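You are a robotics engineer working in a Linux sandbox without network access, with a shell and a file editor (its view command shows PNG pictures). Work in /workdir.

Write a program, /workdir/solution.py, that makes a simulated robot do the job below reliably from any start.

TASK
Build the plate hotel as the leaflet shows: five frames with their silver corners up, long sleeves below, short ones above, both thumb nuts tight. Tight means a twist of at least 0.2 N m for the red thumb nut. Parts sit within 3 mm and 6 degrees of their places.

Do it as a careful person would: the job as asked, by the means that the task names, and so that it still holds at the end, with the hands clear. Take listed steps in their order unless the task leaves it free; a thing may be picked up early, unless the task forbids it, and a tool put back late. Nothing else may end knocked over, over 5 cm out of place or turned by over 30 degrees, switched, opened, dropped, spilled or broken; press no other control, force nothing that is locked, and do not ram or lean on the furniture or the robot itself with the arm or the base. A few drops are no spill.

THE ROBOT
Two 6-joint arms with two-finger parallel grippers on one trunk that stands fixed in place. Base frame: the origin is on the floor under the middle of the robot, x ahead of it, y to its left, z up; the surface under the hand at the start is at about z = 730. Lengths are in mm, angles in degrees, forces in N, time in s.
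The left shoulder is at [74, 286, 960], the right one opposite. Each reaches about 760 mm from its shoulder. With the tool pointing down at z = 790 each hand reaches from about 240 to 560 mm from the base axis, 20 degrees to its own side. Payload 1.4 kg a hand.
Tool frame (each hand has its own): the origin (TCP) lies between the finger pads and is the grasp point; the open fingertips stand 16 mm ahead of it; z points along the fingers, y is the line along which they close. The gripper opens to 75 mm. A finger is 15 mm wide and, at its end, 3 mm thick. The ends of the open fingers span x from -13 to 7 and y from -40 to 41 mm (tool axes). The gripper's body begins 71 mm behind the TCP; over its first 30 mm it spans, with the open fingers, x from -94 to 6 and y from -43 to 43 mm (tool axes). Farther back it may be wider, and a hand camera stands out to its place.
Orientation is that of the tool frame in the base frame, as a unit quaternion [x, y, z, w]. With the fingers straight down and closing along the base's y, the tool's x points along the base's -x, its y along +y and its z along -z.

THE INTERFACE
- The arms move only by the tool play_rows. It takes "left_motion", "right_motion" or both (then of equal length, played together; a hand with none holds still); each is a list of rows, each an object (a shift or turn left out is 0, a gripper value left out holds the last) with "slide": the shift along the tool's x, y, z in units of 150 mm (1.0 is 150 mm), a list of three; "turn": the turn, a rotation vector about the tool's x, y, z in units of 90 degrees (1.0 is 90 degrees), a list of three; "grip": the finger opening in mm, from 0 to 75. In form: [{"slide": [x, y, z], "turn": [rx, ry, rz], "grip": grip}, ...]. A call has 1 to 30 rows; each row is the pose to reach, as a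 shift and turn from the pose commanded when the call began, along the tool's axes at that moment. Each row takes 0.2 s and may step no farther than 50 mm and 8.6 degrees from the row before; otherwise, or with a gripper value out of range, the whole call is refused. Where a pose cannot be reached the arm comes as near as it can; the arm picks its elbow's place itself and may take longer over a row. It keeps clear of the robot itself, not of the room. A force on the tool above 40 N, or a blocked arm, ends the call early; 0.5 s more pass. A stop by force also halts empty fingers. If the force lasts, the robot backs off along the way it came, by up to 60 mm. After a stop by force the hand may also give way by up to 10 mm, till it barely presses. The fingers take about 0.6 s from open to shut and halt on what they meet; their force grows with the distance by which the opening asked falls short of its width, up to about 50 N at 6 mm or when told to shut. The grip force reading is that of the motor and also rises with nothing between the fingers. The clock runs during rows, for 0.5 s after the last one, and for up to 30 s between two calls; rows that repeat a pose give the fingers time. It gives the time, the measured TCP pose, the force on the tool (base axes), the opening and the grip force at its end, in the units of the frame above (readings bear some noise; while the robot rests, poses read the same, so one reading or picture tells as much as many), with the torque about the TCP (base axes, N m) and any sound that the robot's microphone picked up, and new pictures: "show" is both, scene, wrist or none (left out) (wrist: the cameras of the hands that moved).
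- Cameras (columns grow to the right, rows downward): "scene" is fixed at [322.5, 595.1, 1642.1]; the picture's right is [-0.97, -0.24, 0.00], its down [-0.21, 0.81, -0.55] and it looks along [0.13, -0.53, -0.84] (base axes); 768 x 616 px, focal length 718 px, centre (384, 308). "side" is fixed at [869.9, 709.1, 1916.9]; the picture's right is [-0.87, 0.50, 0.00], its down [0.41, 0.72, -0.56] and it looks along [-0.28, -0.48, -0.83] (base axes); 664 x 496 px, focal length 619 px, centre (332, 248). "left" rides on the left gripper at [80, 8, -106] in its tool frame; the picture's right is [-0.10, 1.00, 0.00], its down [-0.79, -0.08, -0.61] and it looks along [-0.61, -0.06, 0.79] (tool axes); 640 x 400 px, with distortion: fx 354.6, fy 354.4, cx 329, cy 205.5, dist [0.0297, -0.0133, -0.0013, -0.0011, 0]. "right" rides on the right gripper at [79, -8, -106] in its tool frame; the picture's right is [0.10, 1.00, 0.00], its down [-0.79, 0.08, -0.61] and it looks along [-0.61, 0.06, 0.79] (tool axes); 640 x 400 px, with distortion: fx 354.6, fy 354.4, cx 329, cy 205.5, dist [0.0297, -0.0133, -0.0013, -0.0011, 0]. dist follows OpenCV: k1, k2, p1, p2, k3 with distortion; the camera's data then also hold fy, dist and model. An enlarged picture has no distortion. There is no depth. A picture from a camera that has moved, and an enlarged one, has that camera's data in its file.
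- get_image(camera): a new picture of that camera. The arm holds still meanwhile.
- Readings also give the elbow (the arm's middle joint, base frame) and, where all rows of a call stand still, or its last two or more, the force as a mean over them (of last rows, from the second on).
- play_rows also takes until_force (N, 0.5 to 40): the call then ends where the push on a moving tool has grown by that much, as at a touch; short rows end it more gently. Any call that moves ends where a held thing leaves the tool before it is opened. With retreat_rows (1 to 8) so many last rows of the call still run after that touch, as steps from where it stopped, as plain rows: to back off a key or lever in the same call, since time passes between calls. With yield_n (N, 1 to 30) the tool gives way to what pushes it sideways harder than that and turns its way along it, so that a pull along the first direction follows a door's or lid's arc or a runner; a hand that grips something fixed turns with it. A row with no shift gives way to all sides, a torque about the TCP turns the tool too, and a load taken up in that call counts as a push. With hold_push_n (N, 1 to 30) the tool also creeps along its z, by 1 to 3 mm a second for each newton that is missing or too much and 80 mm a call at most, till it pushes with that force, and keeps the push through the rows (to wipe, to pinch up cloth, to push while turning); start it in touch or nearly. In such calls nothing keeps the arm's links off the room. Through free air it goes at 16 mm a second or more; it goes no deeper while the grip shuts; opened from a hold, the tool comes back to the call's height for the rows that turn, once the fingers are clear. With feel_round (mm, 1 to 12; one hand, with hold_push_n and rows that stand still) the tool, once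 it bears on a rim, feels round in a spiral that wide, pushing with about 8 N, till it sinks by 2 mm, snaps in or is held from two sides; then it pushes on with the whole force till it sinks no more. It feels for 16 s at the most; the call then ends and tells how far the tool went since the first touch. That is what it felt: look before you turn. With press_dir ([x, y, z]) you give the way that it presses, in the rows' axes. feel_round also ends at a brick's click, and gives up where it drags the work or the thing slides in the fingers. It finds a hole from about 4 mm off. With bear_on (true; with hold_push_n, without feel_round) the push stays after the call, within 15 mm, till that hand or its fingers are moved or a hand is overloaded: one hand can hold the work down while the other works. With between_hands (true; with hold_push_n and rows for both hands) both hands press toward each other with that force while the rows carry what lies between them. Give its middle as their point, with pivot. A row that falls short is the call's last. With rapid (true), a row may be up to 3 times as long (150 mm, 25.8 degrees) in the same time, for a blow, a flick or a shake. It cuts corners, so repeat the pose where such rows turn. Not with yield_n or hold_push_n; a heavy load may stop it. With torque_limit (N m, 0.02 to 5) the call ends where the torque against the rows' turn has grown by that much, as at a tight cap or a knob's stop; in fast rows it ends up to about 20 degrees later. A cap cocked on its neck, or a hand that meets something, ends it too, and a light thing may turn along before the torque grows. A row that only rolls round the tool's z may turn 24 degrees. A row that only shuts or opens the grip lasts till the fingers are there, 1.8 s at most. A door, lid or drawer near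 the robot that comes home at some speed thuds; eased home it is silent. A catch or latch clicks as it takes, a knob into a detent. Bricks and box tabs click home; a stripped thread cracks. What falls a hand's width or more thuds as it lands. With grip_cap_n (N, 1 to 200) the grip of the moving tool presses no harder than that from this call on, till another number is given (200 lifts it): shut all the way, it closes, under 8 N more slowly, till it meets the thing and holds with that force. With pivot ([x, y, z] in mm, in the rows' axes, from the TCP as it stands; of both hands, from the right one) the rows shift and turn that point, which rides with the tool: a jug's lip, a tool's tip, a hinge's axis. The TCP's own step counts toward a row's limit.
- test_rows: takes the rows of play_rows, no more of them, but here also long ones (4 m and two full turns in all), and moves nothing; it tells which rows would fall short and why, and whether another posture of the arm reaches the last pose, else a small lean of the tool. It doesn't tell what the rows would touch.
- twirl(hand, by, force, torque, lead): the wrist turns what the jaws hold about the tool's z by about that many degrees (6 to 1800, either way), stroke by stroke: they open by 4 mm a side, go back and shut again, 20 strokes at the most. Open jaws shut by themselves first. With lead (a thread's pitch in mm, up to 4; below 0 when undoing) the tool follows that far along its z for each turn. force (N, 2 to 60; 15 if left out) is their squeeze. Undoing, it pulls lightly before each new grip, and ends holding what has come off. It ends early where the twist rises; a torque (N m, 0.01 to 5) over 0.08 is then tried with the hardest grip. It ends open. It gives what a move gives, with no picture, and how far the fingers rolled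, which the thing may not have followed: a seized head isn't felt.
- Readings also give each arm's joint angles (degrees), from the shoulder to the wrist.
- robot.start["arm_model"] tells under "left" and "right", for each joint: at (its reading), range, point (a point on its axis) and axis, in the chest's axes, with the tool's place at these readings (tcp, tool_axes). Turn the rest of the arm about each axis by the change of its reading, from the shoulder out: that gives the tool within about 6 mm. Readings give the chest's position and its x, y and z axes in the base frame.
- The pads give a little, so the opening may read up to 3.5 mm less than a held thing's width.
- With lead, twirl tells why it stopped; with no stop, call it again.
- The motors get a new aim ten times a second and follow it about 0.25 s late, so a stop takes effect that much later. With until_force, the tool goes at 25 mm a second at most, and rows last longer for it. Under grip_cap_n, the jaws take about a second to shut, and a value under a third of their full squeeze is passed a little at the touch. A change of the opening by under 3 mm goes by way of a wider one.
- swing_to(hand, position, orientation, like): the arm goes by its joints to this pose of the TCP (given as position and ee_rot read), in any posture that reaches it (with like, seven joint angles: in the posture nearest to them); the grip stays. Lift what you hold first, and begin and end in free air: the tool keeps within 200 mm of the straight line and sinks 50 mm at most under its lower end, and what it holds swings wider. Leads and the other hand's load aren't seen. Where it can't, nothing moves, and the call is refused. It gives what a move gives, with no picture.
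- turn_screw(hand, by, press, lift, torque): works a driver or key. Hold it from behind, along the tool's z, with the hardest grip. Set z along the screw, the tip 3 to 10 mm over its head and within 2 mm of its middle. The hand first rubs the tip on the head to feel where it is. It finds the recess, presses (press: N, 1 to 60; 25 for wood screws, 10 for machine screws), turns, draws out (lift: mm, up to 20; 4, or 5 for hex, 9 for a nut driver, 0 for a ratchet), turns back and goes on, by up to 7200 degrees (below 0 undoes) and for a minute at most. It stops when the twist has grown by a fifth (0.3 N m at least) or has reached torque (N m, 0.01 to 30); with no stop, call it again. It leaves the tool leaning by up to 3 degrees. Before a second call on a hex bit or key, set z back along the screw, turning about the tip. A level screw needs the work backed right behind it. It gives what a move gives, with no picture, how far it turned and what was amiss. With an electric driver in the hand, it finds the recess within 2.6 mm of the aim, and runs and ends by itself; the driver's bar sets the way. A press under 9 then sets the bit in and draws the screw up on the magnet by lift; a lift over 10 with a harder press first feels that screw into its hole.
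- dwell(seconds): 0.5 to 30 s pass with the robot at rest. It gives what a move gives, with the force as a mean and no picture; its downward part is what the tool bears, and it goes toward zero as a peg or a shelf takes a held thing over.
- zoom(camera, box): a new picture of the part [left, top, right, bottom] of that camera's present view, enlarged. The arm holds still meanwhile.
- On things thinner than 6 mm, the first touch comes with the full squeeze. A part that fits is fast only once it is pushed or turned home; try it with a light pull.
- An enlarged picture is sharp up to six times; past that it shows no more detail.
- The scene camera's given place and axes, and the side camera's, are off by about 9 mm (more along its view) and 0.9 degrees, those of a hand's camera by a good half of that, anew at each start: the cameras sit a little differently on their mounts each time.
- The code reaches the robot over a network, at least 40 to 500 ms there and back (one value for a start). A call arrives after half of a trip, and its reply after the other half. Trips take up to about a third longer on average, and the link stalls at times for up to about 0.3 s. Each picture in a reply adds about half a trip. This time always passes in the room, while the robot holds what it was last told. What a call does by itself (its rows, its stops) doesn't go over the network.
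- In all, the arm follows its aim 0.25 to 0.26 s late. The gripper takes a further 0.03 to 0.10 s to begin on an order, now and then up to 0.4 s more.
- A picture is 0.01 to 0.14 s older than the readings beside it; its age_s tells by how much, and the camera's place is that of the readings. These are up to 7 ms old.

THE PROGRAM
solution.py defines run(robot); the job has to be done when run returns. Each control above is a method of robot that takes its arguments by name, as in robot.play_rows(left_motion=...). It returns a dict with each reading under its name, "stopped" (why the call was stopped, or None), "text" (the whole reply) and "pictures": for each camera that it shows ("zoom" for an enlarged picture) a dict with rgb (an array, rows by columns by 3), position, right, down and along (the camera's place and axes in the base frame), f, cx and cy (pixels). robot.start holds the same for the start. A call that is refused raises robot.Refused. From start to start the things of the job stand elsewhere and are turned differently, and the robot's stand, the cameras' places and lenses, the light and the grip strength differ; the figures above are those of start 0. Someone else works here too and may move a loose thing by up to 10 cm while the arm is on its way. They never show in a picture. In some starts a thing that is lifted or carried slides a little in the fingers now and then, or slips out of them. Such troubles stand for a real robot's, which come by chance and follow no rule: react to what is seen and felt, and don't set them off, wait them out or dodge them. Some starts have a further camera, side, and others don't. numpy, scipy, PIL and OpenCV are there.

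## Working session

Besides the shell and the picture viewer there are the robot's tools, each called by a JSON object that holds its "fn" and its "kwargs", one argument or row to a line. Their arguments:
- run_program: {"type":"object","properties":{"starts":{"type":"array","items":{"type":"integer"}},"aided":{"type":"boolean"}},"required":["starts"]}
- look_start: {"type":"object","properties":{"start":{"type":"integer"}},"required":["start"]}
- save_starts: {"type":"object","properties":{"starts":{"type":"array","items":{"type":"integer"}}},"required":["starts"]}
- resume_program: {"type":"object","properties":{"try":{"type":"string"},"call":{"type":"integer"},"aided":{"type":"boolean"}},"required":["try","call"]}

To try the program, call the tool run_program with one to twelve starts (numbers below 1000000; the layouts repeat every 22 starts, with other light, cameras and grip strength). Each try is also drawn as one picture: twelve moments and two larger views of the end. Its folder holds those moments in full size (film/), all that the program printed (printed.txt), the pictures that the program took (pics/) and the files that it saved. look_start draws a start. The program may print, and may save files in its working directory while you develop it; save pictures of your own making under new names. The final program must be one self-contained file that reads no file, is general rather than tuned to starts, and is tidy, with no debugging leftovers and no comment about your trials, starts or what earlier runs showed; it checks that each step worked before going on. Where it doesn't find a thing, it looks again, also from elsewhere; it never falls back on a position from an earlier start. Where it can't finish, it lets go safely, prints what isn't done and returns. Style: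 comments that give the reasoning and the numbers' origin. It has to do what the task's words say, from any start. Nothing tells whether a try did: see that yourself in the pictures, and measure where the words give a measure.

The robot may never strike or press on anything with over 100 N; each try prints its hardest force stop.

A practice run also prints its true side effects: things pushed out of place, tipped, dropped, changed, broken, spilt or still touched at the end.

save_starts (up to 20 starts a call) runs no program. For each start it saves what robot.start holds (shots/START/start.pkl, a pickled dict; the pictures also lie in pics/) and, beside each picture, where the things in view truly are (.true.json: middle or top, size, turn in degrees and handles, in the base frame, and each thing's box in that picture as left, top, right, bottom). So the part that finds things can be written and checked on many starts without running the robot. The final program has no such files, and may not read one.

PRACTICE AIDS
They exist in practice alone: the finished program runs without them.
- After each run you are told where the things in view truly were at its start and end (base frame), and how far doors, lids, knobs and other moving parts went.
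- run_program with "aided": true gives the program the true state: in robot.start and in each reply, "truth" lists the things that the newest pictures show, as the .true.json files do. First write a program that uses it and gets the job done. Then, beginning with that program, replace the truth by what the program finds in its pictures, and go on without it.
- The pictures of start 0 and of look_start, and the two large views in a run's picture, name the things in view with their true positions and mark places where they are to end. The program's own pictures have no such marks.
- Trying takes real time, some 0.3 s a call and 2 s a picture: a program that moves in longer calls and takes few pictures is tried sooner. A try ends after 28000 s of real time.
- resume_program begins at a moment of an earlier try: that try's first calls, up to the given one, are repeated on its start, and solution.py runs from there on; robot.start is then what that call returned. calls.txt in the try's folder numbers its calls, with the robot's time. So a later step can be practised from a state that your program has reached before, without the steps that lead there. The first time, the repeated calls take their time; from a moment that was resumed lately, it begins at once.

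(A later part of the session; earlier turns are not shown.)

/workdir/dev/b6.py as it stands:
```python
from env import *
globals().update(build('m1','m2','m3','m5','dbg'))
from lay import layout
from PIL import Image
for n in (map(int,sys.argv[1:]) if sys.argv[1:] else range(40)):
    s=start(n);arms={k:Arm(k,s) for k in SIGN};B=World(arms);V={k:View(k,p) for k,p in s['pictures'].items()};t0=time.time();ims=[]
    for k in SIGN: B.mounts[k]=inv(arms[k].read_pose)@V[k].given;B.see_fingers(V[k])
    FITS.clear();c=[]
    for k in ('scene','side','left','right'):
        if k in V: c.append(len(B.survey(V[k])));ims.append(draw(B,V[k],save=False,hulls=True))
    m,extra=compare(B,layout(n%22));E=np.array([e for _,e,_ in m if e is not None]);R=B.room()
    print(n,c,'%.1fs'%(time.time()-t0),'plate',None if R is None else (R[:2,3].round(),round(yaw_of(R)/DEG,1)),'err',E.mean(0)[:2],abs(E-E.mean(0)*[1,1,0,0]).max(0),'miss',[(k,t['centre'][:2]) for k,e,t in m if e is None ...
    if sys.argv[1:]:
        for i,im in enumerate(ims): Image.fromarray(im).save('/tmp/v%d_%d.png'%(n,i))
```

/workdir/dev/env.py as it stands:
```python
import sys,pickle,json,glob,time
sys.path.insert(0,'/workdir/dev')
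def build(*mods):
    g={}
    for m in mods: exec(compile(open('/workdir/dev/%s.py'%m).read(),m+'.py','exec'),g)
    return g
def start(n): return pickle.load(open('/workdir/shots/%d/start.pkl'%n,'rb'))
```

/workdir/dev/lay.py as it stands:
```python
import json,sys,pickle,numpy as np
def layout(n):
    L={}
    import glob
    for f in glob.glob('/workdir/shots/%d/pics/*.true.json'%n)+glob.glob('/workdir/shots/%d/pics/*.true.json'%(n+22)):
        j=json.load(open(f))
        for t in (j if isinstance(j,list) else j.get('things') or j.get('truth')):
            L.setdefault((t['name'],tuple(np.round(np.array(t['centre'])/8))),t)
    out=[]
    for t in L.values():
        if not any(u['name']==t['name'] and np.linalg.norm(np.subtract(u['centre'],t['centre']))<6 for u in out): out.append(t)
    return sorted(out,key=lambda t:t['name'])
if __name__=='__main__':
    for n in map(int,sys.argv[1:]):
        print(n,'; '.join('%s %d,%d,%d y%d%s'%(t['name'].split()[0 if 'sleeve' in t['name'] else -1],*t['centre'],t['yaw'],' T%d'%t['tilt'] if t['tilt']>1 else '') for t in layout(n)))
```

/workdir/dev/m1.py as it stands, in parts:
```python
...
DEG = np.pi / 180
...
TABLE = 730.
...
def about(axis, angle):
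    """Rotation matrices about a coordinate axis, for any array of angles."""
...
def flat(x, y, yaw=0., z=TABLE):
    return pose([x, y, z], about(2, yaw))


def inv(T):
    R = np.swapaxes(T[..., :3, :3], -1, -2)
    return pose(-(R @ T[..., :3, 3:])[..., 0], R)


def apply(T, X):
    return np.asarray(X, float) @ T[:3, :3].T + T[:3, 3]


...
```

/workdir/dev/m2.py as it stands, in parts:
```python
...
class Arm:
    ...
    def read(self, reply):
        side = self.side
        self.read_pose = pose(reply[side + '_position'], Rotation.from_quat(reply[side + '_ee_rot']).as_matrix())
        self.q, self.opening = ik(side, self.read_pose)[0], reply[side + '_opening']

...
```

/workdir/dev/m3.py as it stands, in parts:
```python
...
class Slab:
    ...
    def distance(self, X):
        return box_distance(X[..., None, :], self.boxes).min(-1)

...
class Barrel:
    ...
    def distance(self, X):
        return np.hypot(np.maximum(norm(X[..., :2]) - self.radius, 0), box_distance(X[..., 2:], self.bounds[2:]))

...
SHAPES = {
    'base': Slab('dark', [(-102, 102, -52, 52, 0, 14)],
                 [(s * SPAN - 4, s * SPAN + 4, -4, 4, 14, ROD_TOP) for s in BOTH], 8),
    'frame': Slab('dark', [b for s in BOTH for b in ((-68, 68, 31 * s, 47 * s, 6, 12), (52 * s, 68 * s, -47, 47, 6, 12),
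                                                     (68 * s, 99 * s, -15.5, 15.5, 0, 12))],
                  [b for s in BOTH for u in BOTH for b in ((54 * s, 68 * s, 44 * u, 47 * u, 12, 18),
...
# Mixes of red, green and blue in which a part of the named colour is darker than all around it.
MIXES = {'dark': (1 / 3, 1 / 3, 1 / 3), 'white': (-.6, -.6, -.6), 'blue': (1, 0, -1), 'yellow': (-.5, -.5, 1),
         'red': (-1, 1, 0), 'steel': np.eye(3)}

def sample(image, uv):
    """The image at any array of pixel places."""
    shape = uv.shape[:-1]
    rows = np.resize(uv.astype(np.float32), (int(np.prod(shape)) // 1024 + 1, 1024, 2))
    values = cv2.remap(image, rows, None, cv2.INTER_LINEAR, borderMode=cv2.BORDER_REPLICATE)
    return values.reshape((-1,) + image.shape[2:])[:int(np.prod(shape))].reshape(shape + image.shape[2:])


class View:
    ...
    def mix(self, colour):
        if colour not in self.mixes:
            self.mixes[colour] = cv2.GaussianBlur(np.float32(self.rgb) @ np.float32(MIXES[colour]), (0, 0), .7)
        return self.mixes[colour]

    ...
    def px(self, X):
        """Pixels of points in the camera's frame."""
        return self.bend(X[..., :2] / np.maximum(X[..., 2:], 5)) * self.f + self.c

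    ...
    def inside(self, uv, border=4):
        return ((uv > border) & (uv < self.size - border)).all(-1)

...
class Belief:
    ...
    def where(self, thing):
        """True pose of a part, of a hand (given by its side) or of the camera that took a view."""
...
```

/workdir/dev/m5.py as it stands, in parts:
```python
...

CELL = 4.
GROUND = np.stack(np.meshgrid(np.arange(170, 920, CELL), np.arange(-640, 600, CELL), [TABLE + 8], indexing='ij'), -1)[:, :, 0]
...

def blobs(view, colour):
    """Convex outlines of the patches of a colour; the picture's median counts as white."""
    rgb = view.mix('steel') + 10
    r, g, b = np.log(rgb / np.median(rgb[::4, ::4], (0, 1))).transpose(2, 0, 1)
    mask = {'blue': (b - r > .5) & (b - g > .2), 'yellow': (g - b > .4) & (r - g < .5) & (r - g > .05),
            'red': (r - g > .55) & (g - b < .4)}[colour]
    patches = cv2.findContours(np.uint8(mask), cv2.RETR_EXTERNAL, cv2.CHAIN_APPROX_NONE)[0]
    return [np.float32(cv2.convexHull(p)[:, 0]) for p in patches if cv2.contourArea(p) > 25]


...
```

View /tmp/m.png

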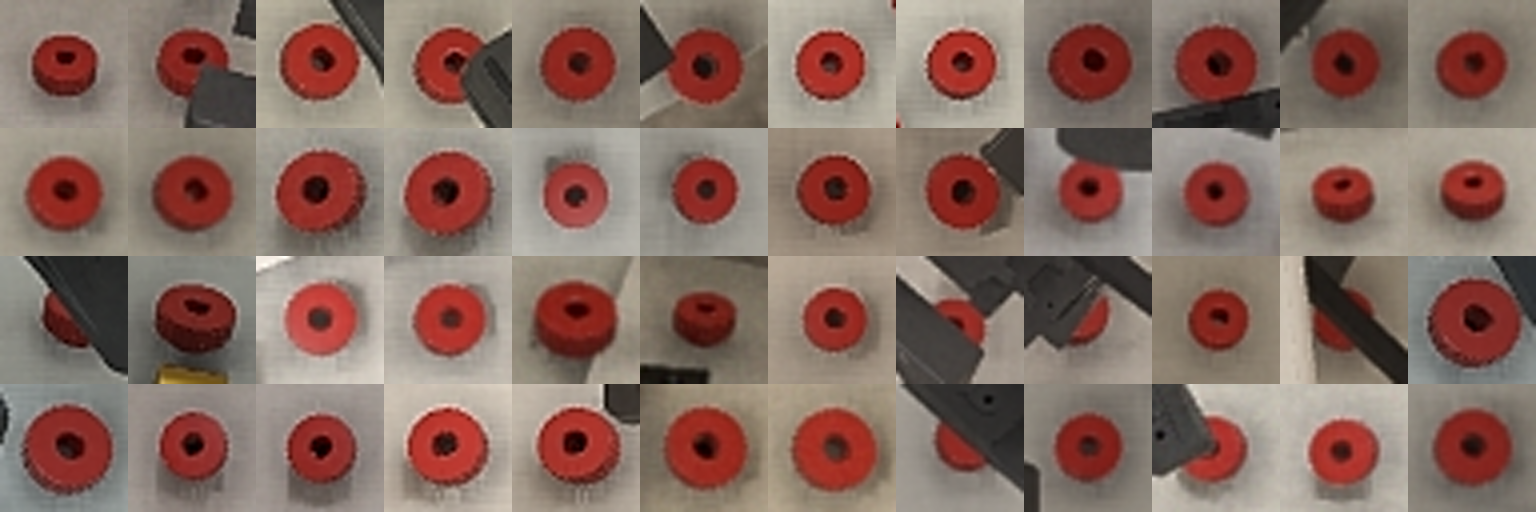

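```bash
cd /workdir/dev; python3 - <<'E'
s=open('m3.py').read()
s=s.replace("""'blue': (1, 0, -1), 'yellow': (-.5, -.5, 1),
         'red': (-1, 1, 0), 'steel'""","""'blue': (1, 0, -.55), 'yellow': (-.32, -.32, 1),
         'red': (-.55, 1, 0), 'steel'""")
open('m3.py','w').write(s)
s=open('m5.py').read()
a=s.index("CELL = 4.");b=s.index("def blobs")
s=s[:a]+'''CELL = 3.5
GROUND = np.stack(np.meshgrid(np.arange(170, 920, CELL), np.arange(-640, 600, CELL), TABLE + 7, indexing='ij'), -1)[:, :, 0]
# The peg plate lies across the table, right in front of the robot.
PLATE_AREA = (GROUND[..., 0] > 230) & (GROUND[..., 0] < 560) & (abs(GROUND[..., 1]) < 180)


@lru_cache(None)
def stencils(kind):
    """Yaws, and for each a flat part from above: weights that sum to 1 where it is dark, to -1 next to that."""
    shape, steps = SHAPES[kind], np.arange(-38, 39) * CELL
    X = np.stack(np.meshgrid(steps, steps, shape.height, indexing='ij'), -1)[:, :, 0]
    yaws, out = np.arange(84, 97, 2) * DEG if kind == 'plate' else np.arange(24) * np.pi / 24, []
    for yaw in yaws:
        d = shape.distance(X @ about(2, yaw))
        dark, light = d == 0, (d > 3) & (d < 18)
        if kind == 'plate':
            dark = (d > 0) & (d < CELL)
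            light = (d < 14) & ~dark
        out.append(np.float32(dark / dark.sum() - light / light.sum()))
    return yaws, out


def flat_guesses(view, eye, hidden, kind):
    """Poses at which the picture, laid onto the table, looks like a flat part of this kind."""
    X = apply(inv(eye), GROUND)
    uv = view.px(X)
    known = view.inside(uv) & (X[..., 2] > 50) & (sample(np.float32(hidden), uv) == 0)
    if known.sum() < 500:
        return []
    level = sample(view.mix('dark'), uv)
    level = np.uint8(np.where(known, level, np.percentile(level[known], 60)))
    if kind == 'plate':
        # It is hardly lighter than the table, but a thin dark seam runs round it.
        like = np.clip(cv2.morphologyEx(level, cv2.MORPH_BLACKHAT, np.ones((5, 5))) / (level + 1.) / .1, 0, 1)
    else:
        table = cv2.blur(cv2.dilate(cv2.medianBlur(level, 7), np.ones((41, 41))), (41, 41))
        like = np.clip((.75 - level / (table + 1.)) / .25, 0, 1) - .5
    yaws, masks = stencils(kind)
    scores = np.array([cv2.filter2D(np.float32(like * known), -1, mask) for mask in masks])
    best = scores.max(0)
    likely = (best > .25) & PLATE_AREA if kind == 'plate' else best > .55
    peaks = sorted(np.argwhere(likely & (best == cv2.dilate(best, np.ones((17, 17))))), key=lambda p: -best[tuple(p)])
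    return [flat(*GROUND[i, j, :2], yaws[scores[:, i, j].argmax()]) for i, j in peaks[:6]]


'''+s[b:]
s=s.replace("""mask = {'blue': (b - r > .5) & (b - g > .2), 'yellow': (g - b > .4) & (r - g < .5) & (r - g > .05),
            'red': (r - g > .55) & (g - b < .4)}[colour]""","""mask = {'blue': (b - r > .35) & (b - g > .17), 'yellow': (g - b > .27) & (r - g < .7 * (g - b)) & (r - g > .03),
            'red': (r - g > .35) & (g - b < .3)}[colour]""")
open('m5.py','w').write(s)
E
python3 b6.py | sed 's/np.float64//;s/array//g;s/plate//;s/extra \[\]//;s/miss \[\]//'
```

```text
0 [13, 16, 16, 14] 3.3s  (([406.,  25.]), (-0.3)) err [-3.41 -5.6 ] [1.78 2.51 0.72 0.7 ]  
1 [16, 17, 6, 15] 3.0s  (([414.,  35.]), (0.3)) err [4.   5.17] [1.8  1.33 0.67 0.63]  
2 [12, 17, 14, 14] 3.0s  (([407.,  29.]), (-0.2)) err [-2.97 -0.78] [1.47 0.95 0.91 0.38]  
3 [13, 17, 13, 9] 2.6s  (([360., -71.]), (-0.5)) err [ 0.04 -1.15] [3.27 2.36 1.33 0.91]  
4 [13, 17, 7, 11] 2.9s  (([466., -22.]), (0.1)) err [ 6.79 -1.99] [1.48 1.4  0.6  0.61]  
5 [11, 17, 14, 15] 3.0s  (([412.,  37.]), (0.8)) err [3.58 6.79] [4.38 3.33 0.81 0.95]  
6 [15, 17, 8, 10] 2.5s  (([364.,  23.]), (-0.1)) err [ 4.83 -6.9 ] [1.36 1.27 0.69 0.56]  
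7 [17, 12, 13, 16] 2.9s  (([414.,  30.]), (0.8)) err [4.99 0.99] [5.17 3.6  0.7  1.23]  
8 [16, 11, 10, 10] 2.5s  (([400.,  30.]), (-0.6)) err [-9.49 -0.45] [3.54 3.62 0.94 0.67]  
9 [13, 11, 11, 10] 2.1s  (([317.,  26.]), (-0.2)) err [ 6.95 -4.71] [1.75 1.87 0.65 0.74] miss [('frame', [278.0, 267.0])] 
10 [15, 16, 12, 15] 2.7s  (([409., -21.]), (0.2)) err [-0.18 -0.73] [1.81 1.61 0.97 0.77]  
11 [17, 11, 15, 16] 2.8s  (([361., -18.]), (0.1)) err [1.86 2.4 ] [1.26 1.3  0.91 0.6 ]  
12 [14, 17, 15, 13] 2.8s  (([407.,  20.]), (0.0)) err [ -2.18 -10.3 ] [ 1.77  1.95  3.99 89.97]  
13 [17, 16, 8, 10] 2.4s  (([429., -70.]), (0.5)) err [19.44  0.62] [3.25 1.98 0.49 0.98]  
14 [17, 14, 12, 15] 2.9s  (([406.,  36.]), (0.1)) err [-3.54  6.04] [1.08 1.22 0.68 2.75]  
15 [11, 17, 16, 15] 2.7s  (([417.,  30.]), (0.1)) err [7.77 0.48] [1.54 1.48 0.59 0.6 ]  
16 [15, 16, 5, 14] 2.5s  (([420.,  29.]), (0.1)) err [10.05 -1.46] [0.81 0.97 0.96 0.39]  
17 [11, 17, 15, 13] 2.6s  (([355., -20.]), (0.1)) err [-4.46  0.47] [1.83 1.04 0.95 0.54]  
18 [8, 16, 11, 11] 2.0s  (([359.,  31.]), (-0.4)) err [-0.55 -0.  ] [2.89 2.16 1.22 0.89]  
19 [17, 16, 13, 17] 2.8s  (([413., -69.]), (0.2)) err [3.97 1.46] [1.37 0.88 0.61 0.52]  
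20 [16, 15, 6, 15] 2.4s  (([413., -17.]), (0.5)) err [3.97 3.31] [3.34 2.07 0.86 0.92]  
21 [10, 14, 13, 12] 2.1s  (([300.,  28.]), (-0.6)) err [-9.42 -3.27] [2.93 2.66 1.13 1.11]  
22 [13, 15, 16, 11] 2.7s  (([409.,  26.]), (0.2)) err [-0.54 -3.81] [1.75 1.52 0.78 0.7 ]  
23 [17, 14, 14, 14] 2.8s  (([411.,  28.]), (-0.0)) err [ 1.18 -2.04] [0.94 0.78 0.54 0.45]  
24 [11, 15, 14, 13] 2.3s  (([407.,  30.]), (-0.1)) err [-2.55 -0.18] [1.07 0.97 1.13 0.59]  
25 [16, 17, 6, 11] 2.3s  (([360., -71.]), (-0.1)) err [ 0.52 -0.88] [1.03 1.48 2.25 0.49]  
26 [17, 16, 8, 15] 2.6s  (([464., -23.]), (0.0)) err [ 4.72 -3.09] [0.68 1.13 0.82 0.43]  
27 [17, 13, 12, 15] 2.7s  (([416.,  28.]), (0.2)) err [ 7.2  -1.77] [3.52 1.21 0.46 0.54]  
28 [15, 13, 8, 12] 2.2s  (([365.,  29.]), (-0.1)) err [ 5.18 -0.79] [1.32 1.38 0.96 0.54]  
29 [15, 15, 14, 15] 2.8s  (([414.,  37.]), (0.4)) err [4.66 7.12] [2.65 2.32 0.9  0.92]  
30 [15, 17, 10, 12] 2.6s  (([403.,  27.]), (-0.6)) err [-6.25 -3.56] [3.44 3.23 0.85 0.6 ]  
31 [10, 16, 13, 11] 2.2s  (([315.,  28.]), (0.1)) err [ 5.31 -2.12] [0.76 1.08 0.58 0.49]  
32 [14, 17, 7, 14] 2.6s  (([411., -27.]), (0.5)) err [ 1.24 -5.96] [3.07 2.3  0.54 1.03]  
33 [11, 16, 15, 12] 2.8s  (([364., -19.]), (-0.1)) err [4.41 0.77] [0.94 1.22 0.58 0.62]  
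34 [9, 15, 14, 12] 2.4s  (([405.,  27.]), (-1.1)) err [-5.43 -4.2 ] [6.21 4.9  0.4  1.52]  
35 [14, 16, 15, 13] 3.1s  (([423., -68.]), (0.6)) err [13.44  2.71] [3.9  2.34 0.54 1.08]  
36 [10, 17, 11, 15] 2.7s  (([407.,  37.]), (0.2)) err [-2.11  6.48] [1.44 1.44 0.79 2.75]  
37 [16, 11, 15, 15] 3.0s  (([415.,  27.]), (0.4)) err [ 5.67 -2.62] [2.51 2.29 0.71 0.85]  
38 [16, 14, 12, 15] 2.9s  (([414.,  28.]), (0.1)) err [ 4.59 -1.8 ] [0.89 1.27 0.92 0.49]  
39 [11, 15, 12, 10] 2.3s  (([357., -20.]), (0.2)) err [-2.07  0.24] [2.31 1.7  1.32 0.74] miss [('short', [283.0, -312.0])] 
```

```bash
cd /workdir; ls dev runs; cat mk.sh; cat dev/m1.py dev/m2.py
```

```text
dev:
a1.py
a10.py
a11.py
a12.py
a2.py
a3.py
a4.py
a5.py
a6.py
a7.py
a8.py
a9.py
b1.py
b2.py
b3.py
b4.py
b5.py
b6.py
b7.py
cal20.pkl
cal26.pkl
cal4.pkl
dbg.py
e1.py
e2.py
e3.py
e4.py
e5.py
e6.py
e7.py
e8.py
e9.py
env.py
f1.py
f2.py
finger.pkl
he.pkl
k1.py
kin.py
lay.py
lib0.py
m1.png
m1.py
m2.png
m2.py
m2x.py
m3.png
m3.py
m4.png
m4.py
m5.py
m5a.py
mont.py
old_m3.py
old_m4.py
t1.py
t2.py
t3.py
util.py
vis0.py
x0.py

runs:
003_start1
004_start4
005_start4
006_start4
007_start26
007_start4
008_start20
008_start26
008_start4
009_start11
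009_start2
009_start21
009_start3
009_start7
009_start9
010_start9
011_start9
012_start9
013_start9
014_start9
#!/bin/bash
cd /workdir/dev; for n in "$@"; do cat $n.py; done > ../solution.py; python3 -m py_compile ../solution.py; date
from functools import lru_cache

import cv2
import numpy as np
from scipy.spatial.transform import Rotation

DEG = np.pi / 180
UP = np.array([0., 0., 1.])
TABLE = 730.


# ---------------------------------------------------------------- poses

def rot(v):
    return cv2.Rodrigues(np.asarray(v, float))[0]


def about(axis, angle):
    """Rotation matrices about a coordinate axis, for any array of angles."""
    c, s = np.cos(angle), np.sin(angle)
    R = np.zeros(np.shape(angle) + (3, 3))
    i, j = (axis + 1) % 3, (axis + 2) % 3
    R[..., axis, axis] = 1
    R[..., i, i] = R[..., j, j] = c
    R[..., j, i], R[..., i, j] = s, -s
    return R


def pose(p=(0, 0, 0), R=np.eye(3)):
    p = np.asarray(p, float)
    T = np.zeros(np.broadcast_shapes(p.shape[:-1], R.shape[:-2]) + (4, 4))
    T[..., :3, :3], T[..., :3, 3], T[..., 3, 3] = R, p, 1
    return T


def flat(x, y, yaw=0., z=TABLE):
    return pose([x, y, z], about(2, yaw))


def inv(T):
    R = np.swapaxes(T[..., :3, :3], -1, -2)
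    return pose(-(R @ T[..., :3, 3:])[..., 0], R)


def apply(T, X):
    return np.asarray(X, float) @ T[:3, :3].T + T[:3, 3]


def twist(x):
    return pose(x[:3], rot(x[3:]))


def untwist(T):
    return np.r_[T[:3, 3], Rotation.from_matrix(T[:3, :3]).as_rotvec()]


def shifted(T, d):
    return pose(d) @ T


def yaw_of(T):
    return np.arctan2(T[1, 0], T[0, 0])


def wrap(a, period=2 * np.pi):
    return (a + period / 2) % period - period / 2


def norm(v):
    return np.linalg.norm(v, axis=-1)


def blend(A, B, n):
    """n poses on the straight way from A (left out) to B."""
    d = untwist(inv(A) @ B)
    return np.array([A @ twist(d * k / n) for k in range(1, n + 1)])


def tool(p, azimuth, tilt, roll=0.):
    """Tool pose at p that points `tilt` off straight down, toward `azimuth`."""
    return pose(p, about(2, azimuth) @ about(1, -tilt) @ np.diag([-1., 1, -1]) @ about(2, roll))


# ---------------------------------------------------------------- arms

# Link lengths as robot.start["arm_model"] gives them.  The joints are counted alike on both
# arms here, from the posture with the upper arm upright and forearm and hand level.
SIGN = {'left': 1, 'right': -1}
SHOULDER, UPPER, FOREARM, WRIST, HAND = 20., 264., np.array([245.1, 0, 60.1]), 74., np.array([44., 0, 166.4])
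LINK_TO_TOOL = np.array([[0, 0, 1], [0, 1, 0], [-1, 0, 0.]])
LOW, HIGH = np.array([-140, -88, -88, -88, -88, -118]) * DEG, np.array([140, 118, 85, 88, 88, 118]) * DEG


def root(side):
    return np.array([60., 300. * SIGN[side], 960.])


def chain(side, q):
    """Tool pose, and the place and axis of each joint, for any array of joint angles."""
    R0 = about(2, q[..., 0])
    R1 = R0 @ about(1, q[..., 1])
    R2 = R1 @ about(1, q[..., 2])
    R3 = R2 @ about(1, q[..., 3])
    R = R3 @ about(2, -q[..., 4]) @ about(0, q[..., 5]) @ LINK_TO_TOOL
    shoulder = root(side) + SHOULDER * R0[..., 0]
    elbow = shoulder + UPPER * R1[..., 2]
    knuckle = elbow + R2 @ FOREARM
    wrist = knuckle + WRIST * R3[..., 0]
    places = np.stack([0 * wrist + root(side), shoulder, elbow, knuckle, wrist, wrist], -2)
    axes = np.stack([R0[..., 2], R0[..., 1], R0[..., 1], R0[..., 1], -R3[..., 2], R[..., 2]], -2)
    return pose(wrist + R @ HAND, R), places, axes


def fk(side, q):
    return chain(side, q)[0]


def ik(side, T):
    """Joint angles for any array of tool poses, and the room (mm) left at full stretch."""
    w = T[..., :3, 3] - T[..., :3, :3] @ HAND - root(side)
    q0 = np.arctan2(w[..., 1], w[..., 0])
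    M = about(2, -q0) @ T[..., :3, :3] @ LINK_TO_TOOL.T
    pitch = np.arctan2(-M[..., 2, 0], M[..., 0, 0])
    r = np.hypot(w[..., 0], w[..., 1]) - SHOULDER - WRIST * np.cos(pitch)
    z = w[..., 2] + WRIST * np.sin(pitch)
    d, fore = np.hypot(r, z), norm(FOREARM)
    q1 = np.arctan2(r, z) - np.arccos(np.clip((d * d + UPPER ** 2 - fore ** 2) / (2 * d * UPPER), -1, 1))
    q2 = np.arccos(np.clip((d * d - UPPER ** 2 - fore ** 2) / (2 * UPPER * fore), -1, 1))
    q2 = q2 - np.arctan2(FOREARM[0], FOREARM[2])
    q = [q0, q1, q2, pitch - q1 - q2, -np.arcsin(np.clip(M[..., 1, 0], -1, 1)), np.arctan2(-M[..., 1, 2], M[..., 1, 1])]
    return np.stack(q, -1), UPPER + fore - d


# The joints act like springs behind dry friction: each rests FRICTION short of its command,
# and a load bends it by torque / STIFFNESS (N m per rad).
FRICTION = np.array([.27, 1.05, .75, .68, .58, .58]) * DEG
STIFFNESS = np.array([80., 80., 80., 10., 10., 10.])
# The link trails its motor by this play.
LASH = np.array([.16, .03, .03, .03, .04, .04]) * DEG


class Arm:
    """One arm's readings and command.  Knowing the command lets each joint be led past its friction."""

    def __init__(self, side, reply):
        self.side, self.way, self.bias = side, np.zeros(6), np.zeros(6)
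        self.load = (0., np.zeros(3))
        self.read(reply)
        self.command = self.q

    def read(self, reply):
        side = self.side
        self.read_pose = pose(reply[side + '_position'], Rotation.from_quat(reply[side + '_ee_rot']).as_matrix())
        self.q, self.opening = ik(side, self.read_pose)[0], reply[side + '_opening']

    def torques(self, q, own=True):
        """Gravity's torque on each joint (N m), from the load and from rough masses of the links."""
        T, places, axes = chain(self.side, q)
        masses = [(self.load[0], apply(T, self.load[1]), 6)]
        if own:
            masses += [(m, places[i:i + 2].mean(0), i + 1) for i, m in ((1, 1.2), (2, 1.), (3, .45), (4, .4))]
            masses += [(.65, apply(T, [-40, 0, -85]), 6)]
        return sum(-.00981 * m * (np.cross(c - places, UP) * axes).sum(1) * (np.arange(6) < n) for m, c, n in masses)

    def lead(self, q):
        """The command, less q, at which no joint is pulled either way."""
        return self.bias - self.torques(q, own=False) / STIFFNESS

    def lag(self):
        return self.command - self.q - self.lead(self.q)

    def commands(self, path):
        """Commands that take the joints along a path; a joint that needn't move keeps its own."""
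        at, out = self.q, []
        self.moved = np.zeros(6, bool)
        for q in path:
            go = abs(q - at) > np.where(np.sign(q - at) == self.way, .03, .2) * DEG
            self.way, at, self.moved = np.where(go, np.sign(q - at), self.way), np.where(go, q, at), self.moved | go
            out.append(at + self.lead(q) + np.where(self.moved, self.way * FRICTION, self.lag()))
        return out


def rows_for(side, start, commands, grip):
    first = inv(fk(side, start))
    rows = [untwist(first @ fk(side, c)) for c in commands]
    return [dict(slide=(d[:3] / 150).tolist(), turn=(d[3:] / (90 * DEG)).tolist(), **grip) for d in rows]


def subdivided(tracks, starts, stride):
    """Add commands to tracks of equal length till no row steps farther than allowed."""
    out = {side: [starts[side]] for side in tracks}
    for step in zip(*tracks.values()):
        gaps = [untwist(inv(fk(side, out[side][-1])) @ fk(side, c)) for side, c in zip(tracks, step)]
        n = int(max(max(norm(d[:3]) / 47, norm(d[3:]) / (8.2 * DEG)) for d in gaps) / stride) + 1
        for side, c in zip(tracks, step):
            out[side] += list(np.linspace(out[side][-1], c, n + 1)[1:])
    return {side: track[1:] for side, track in out.items()}
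```

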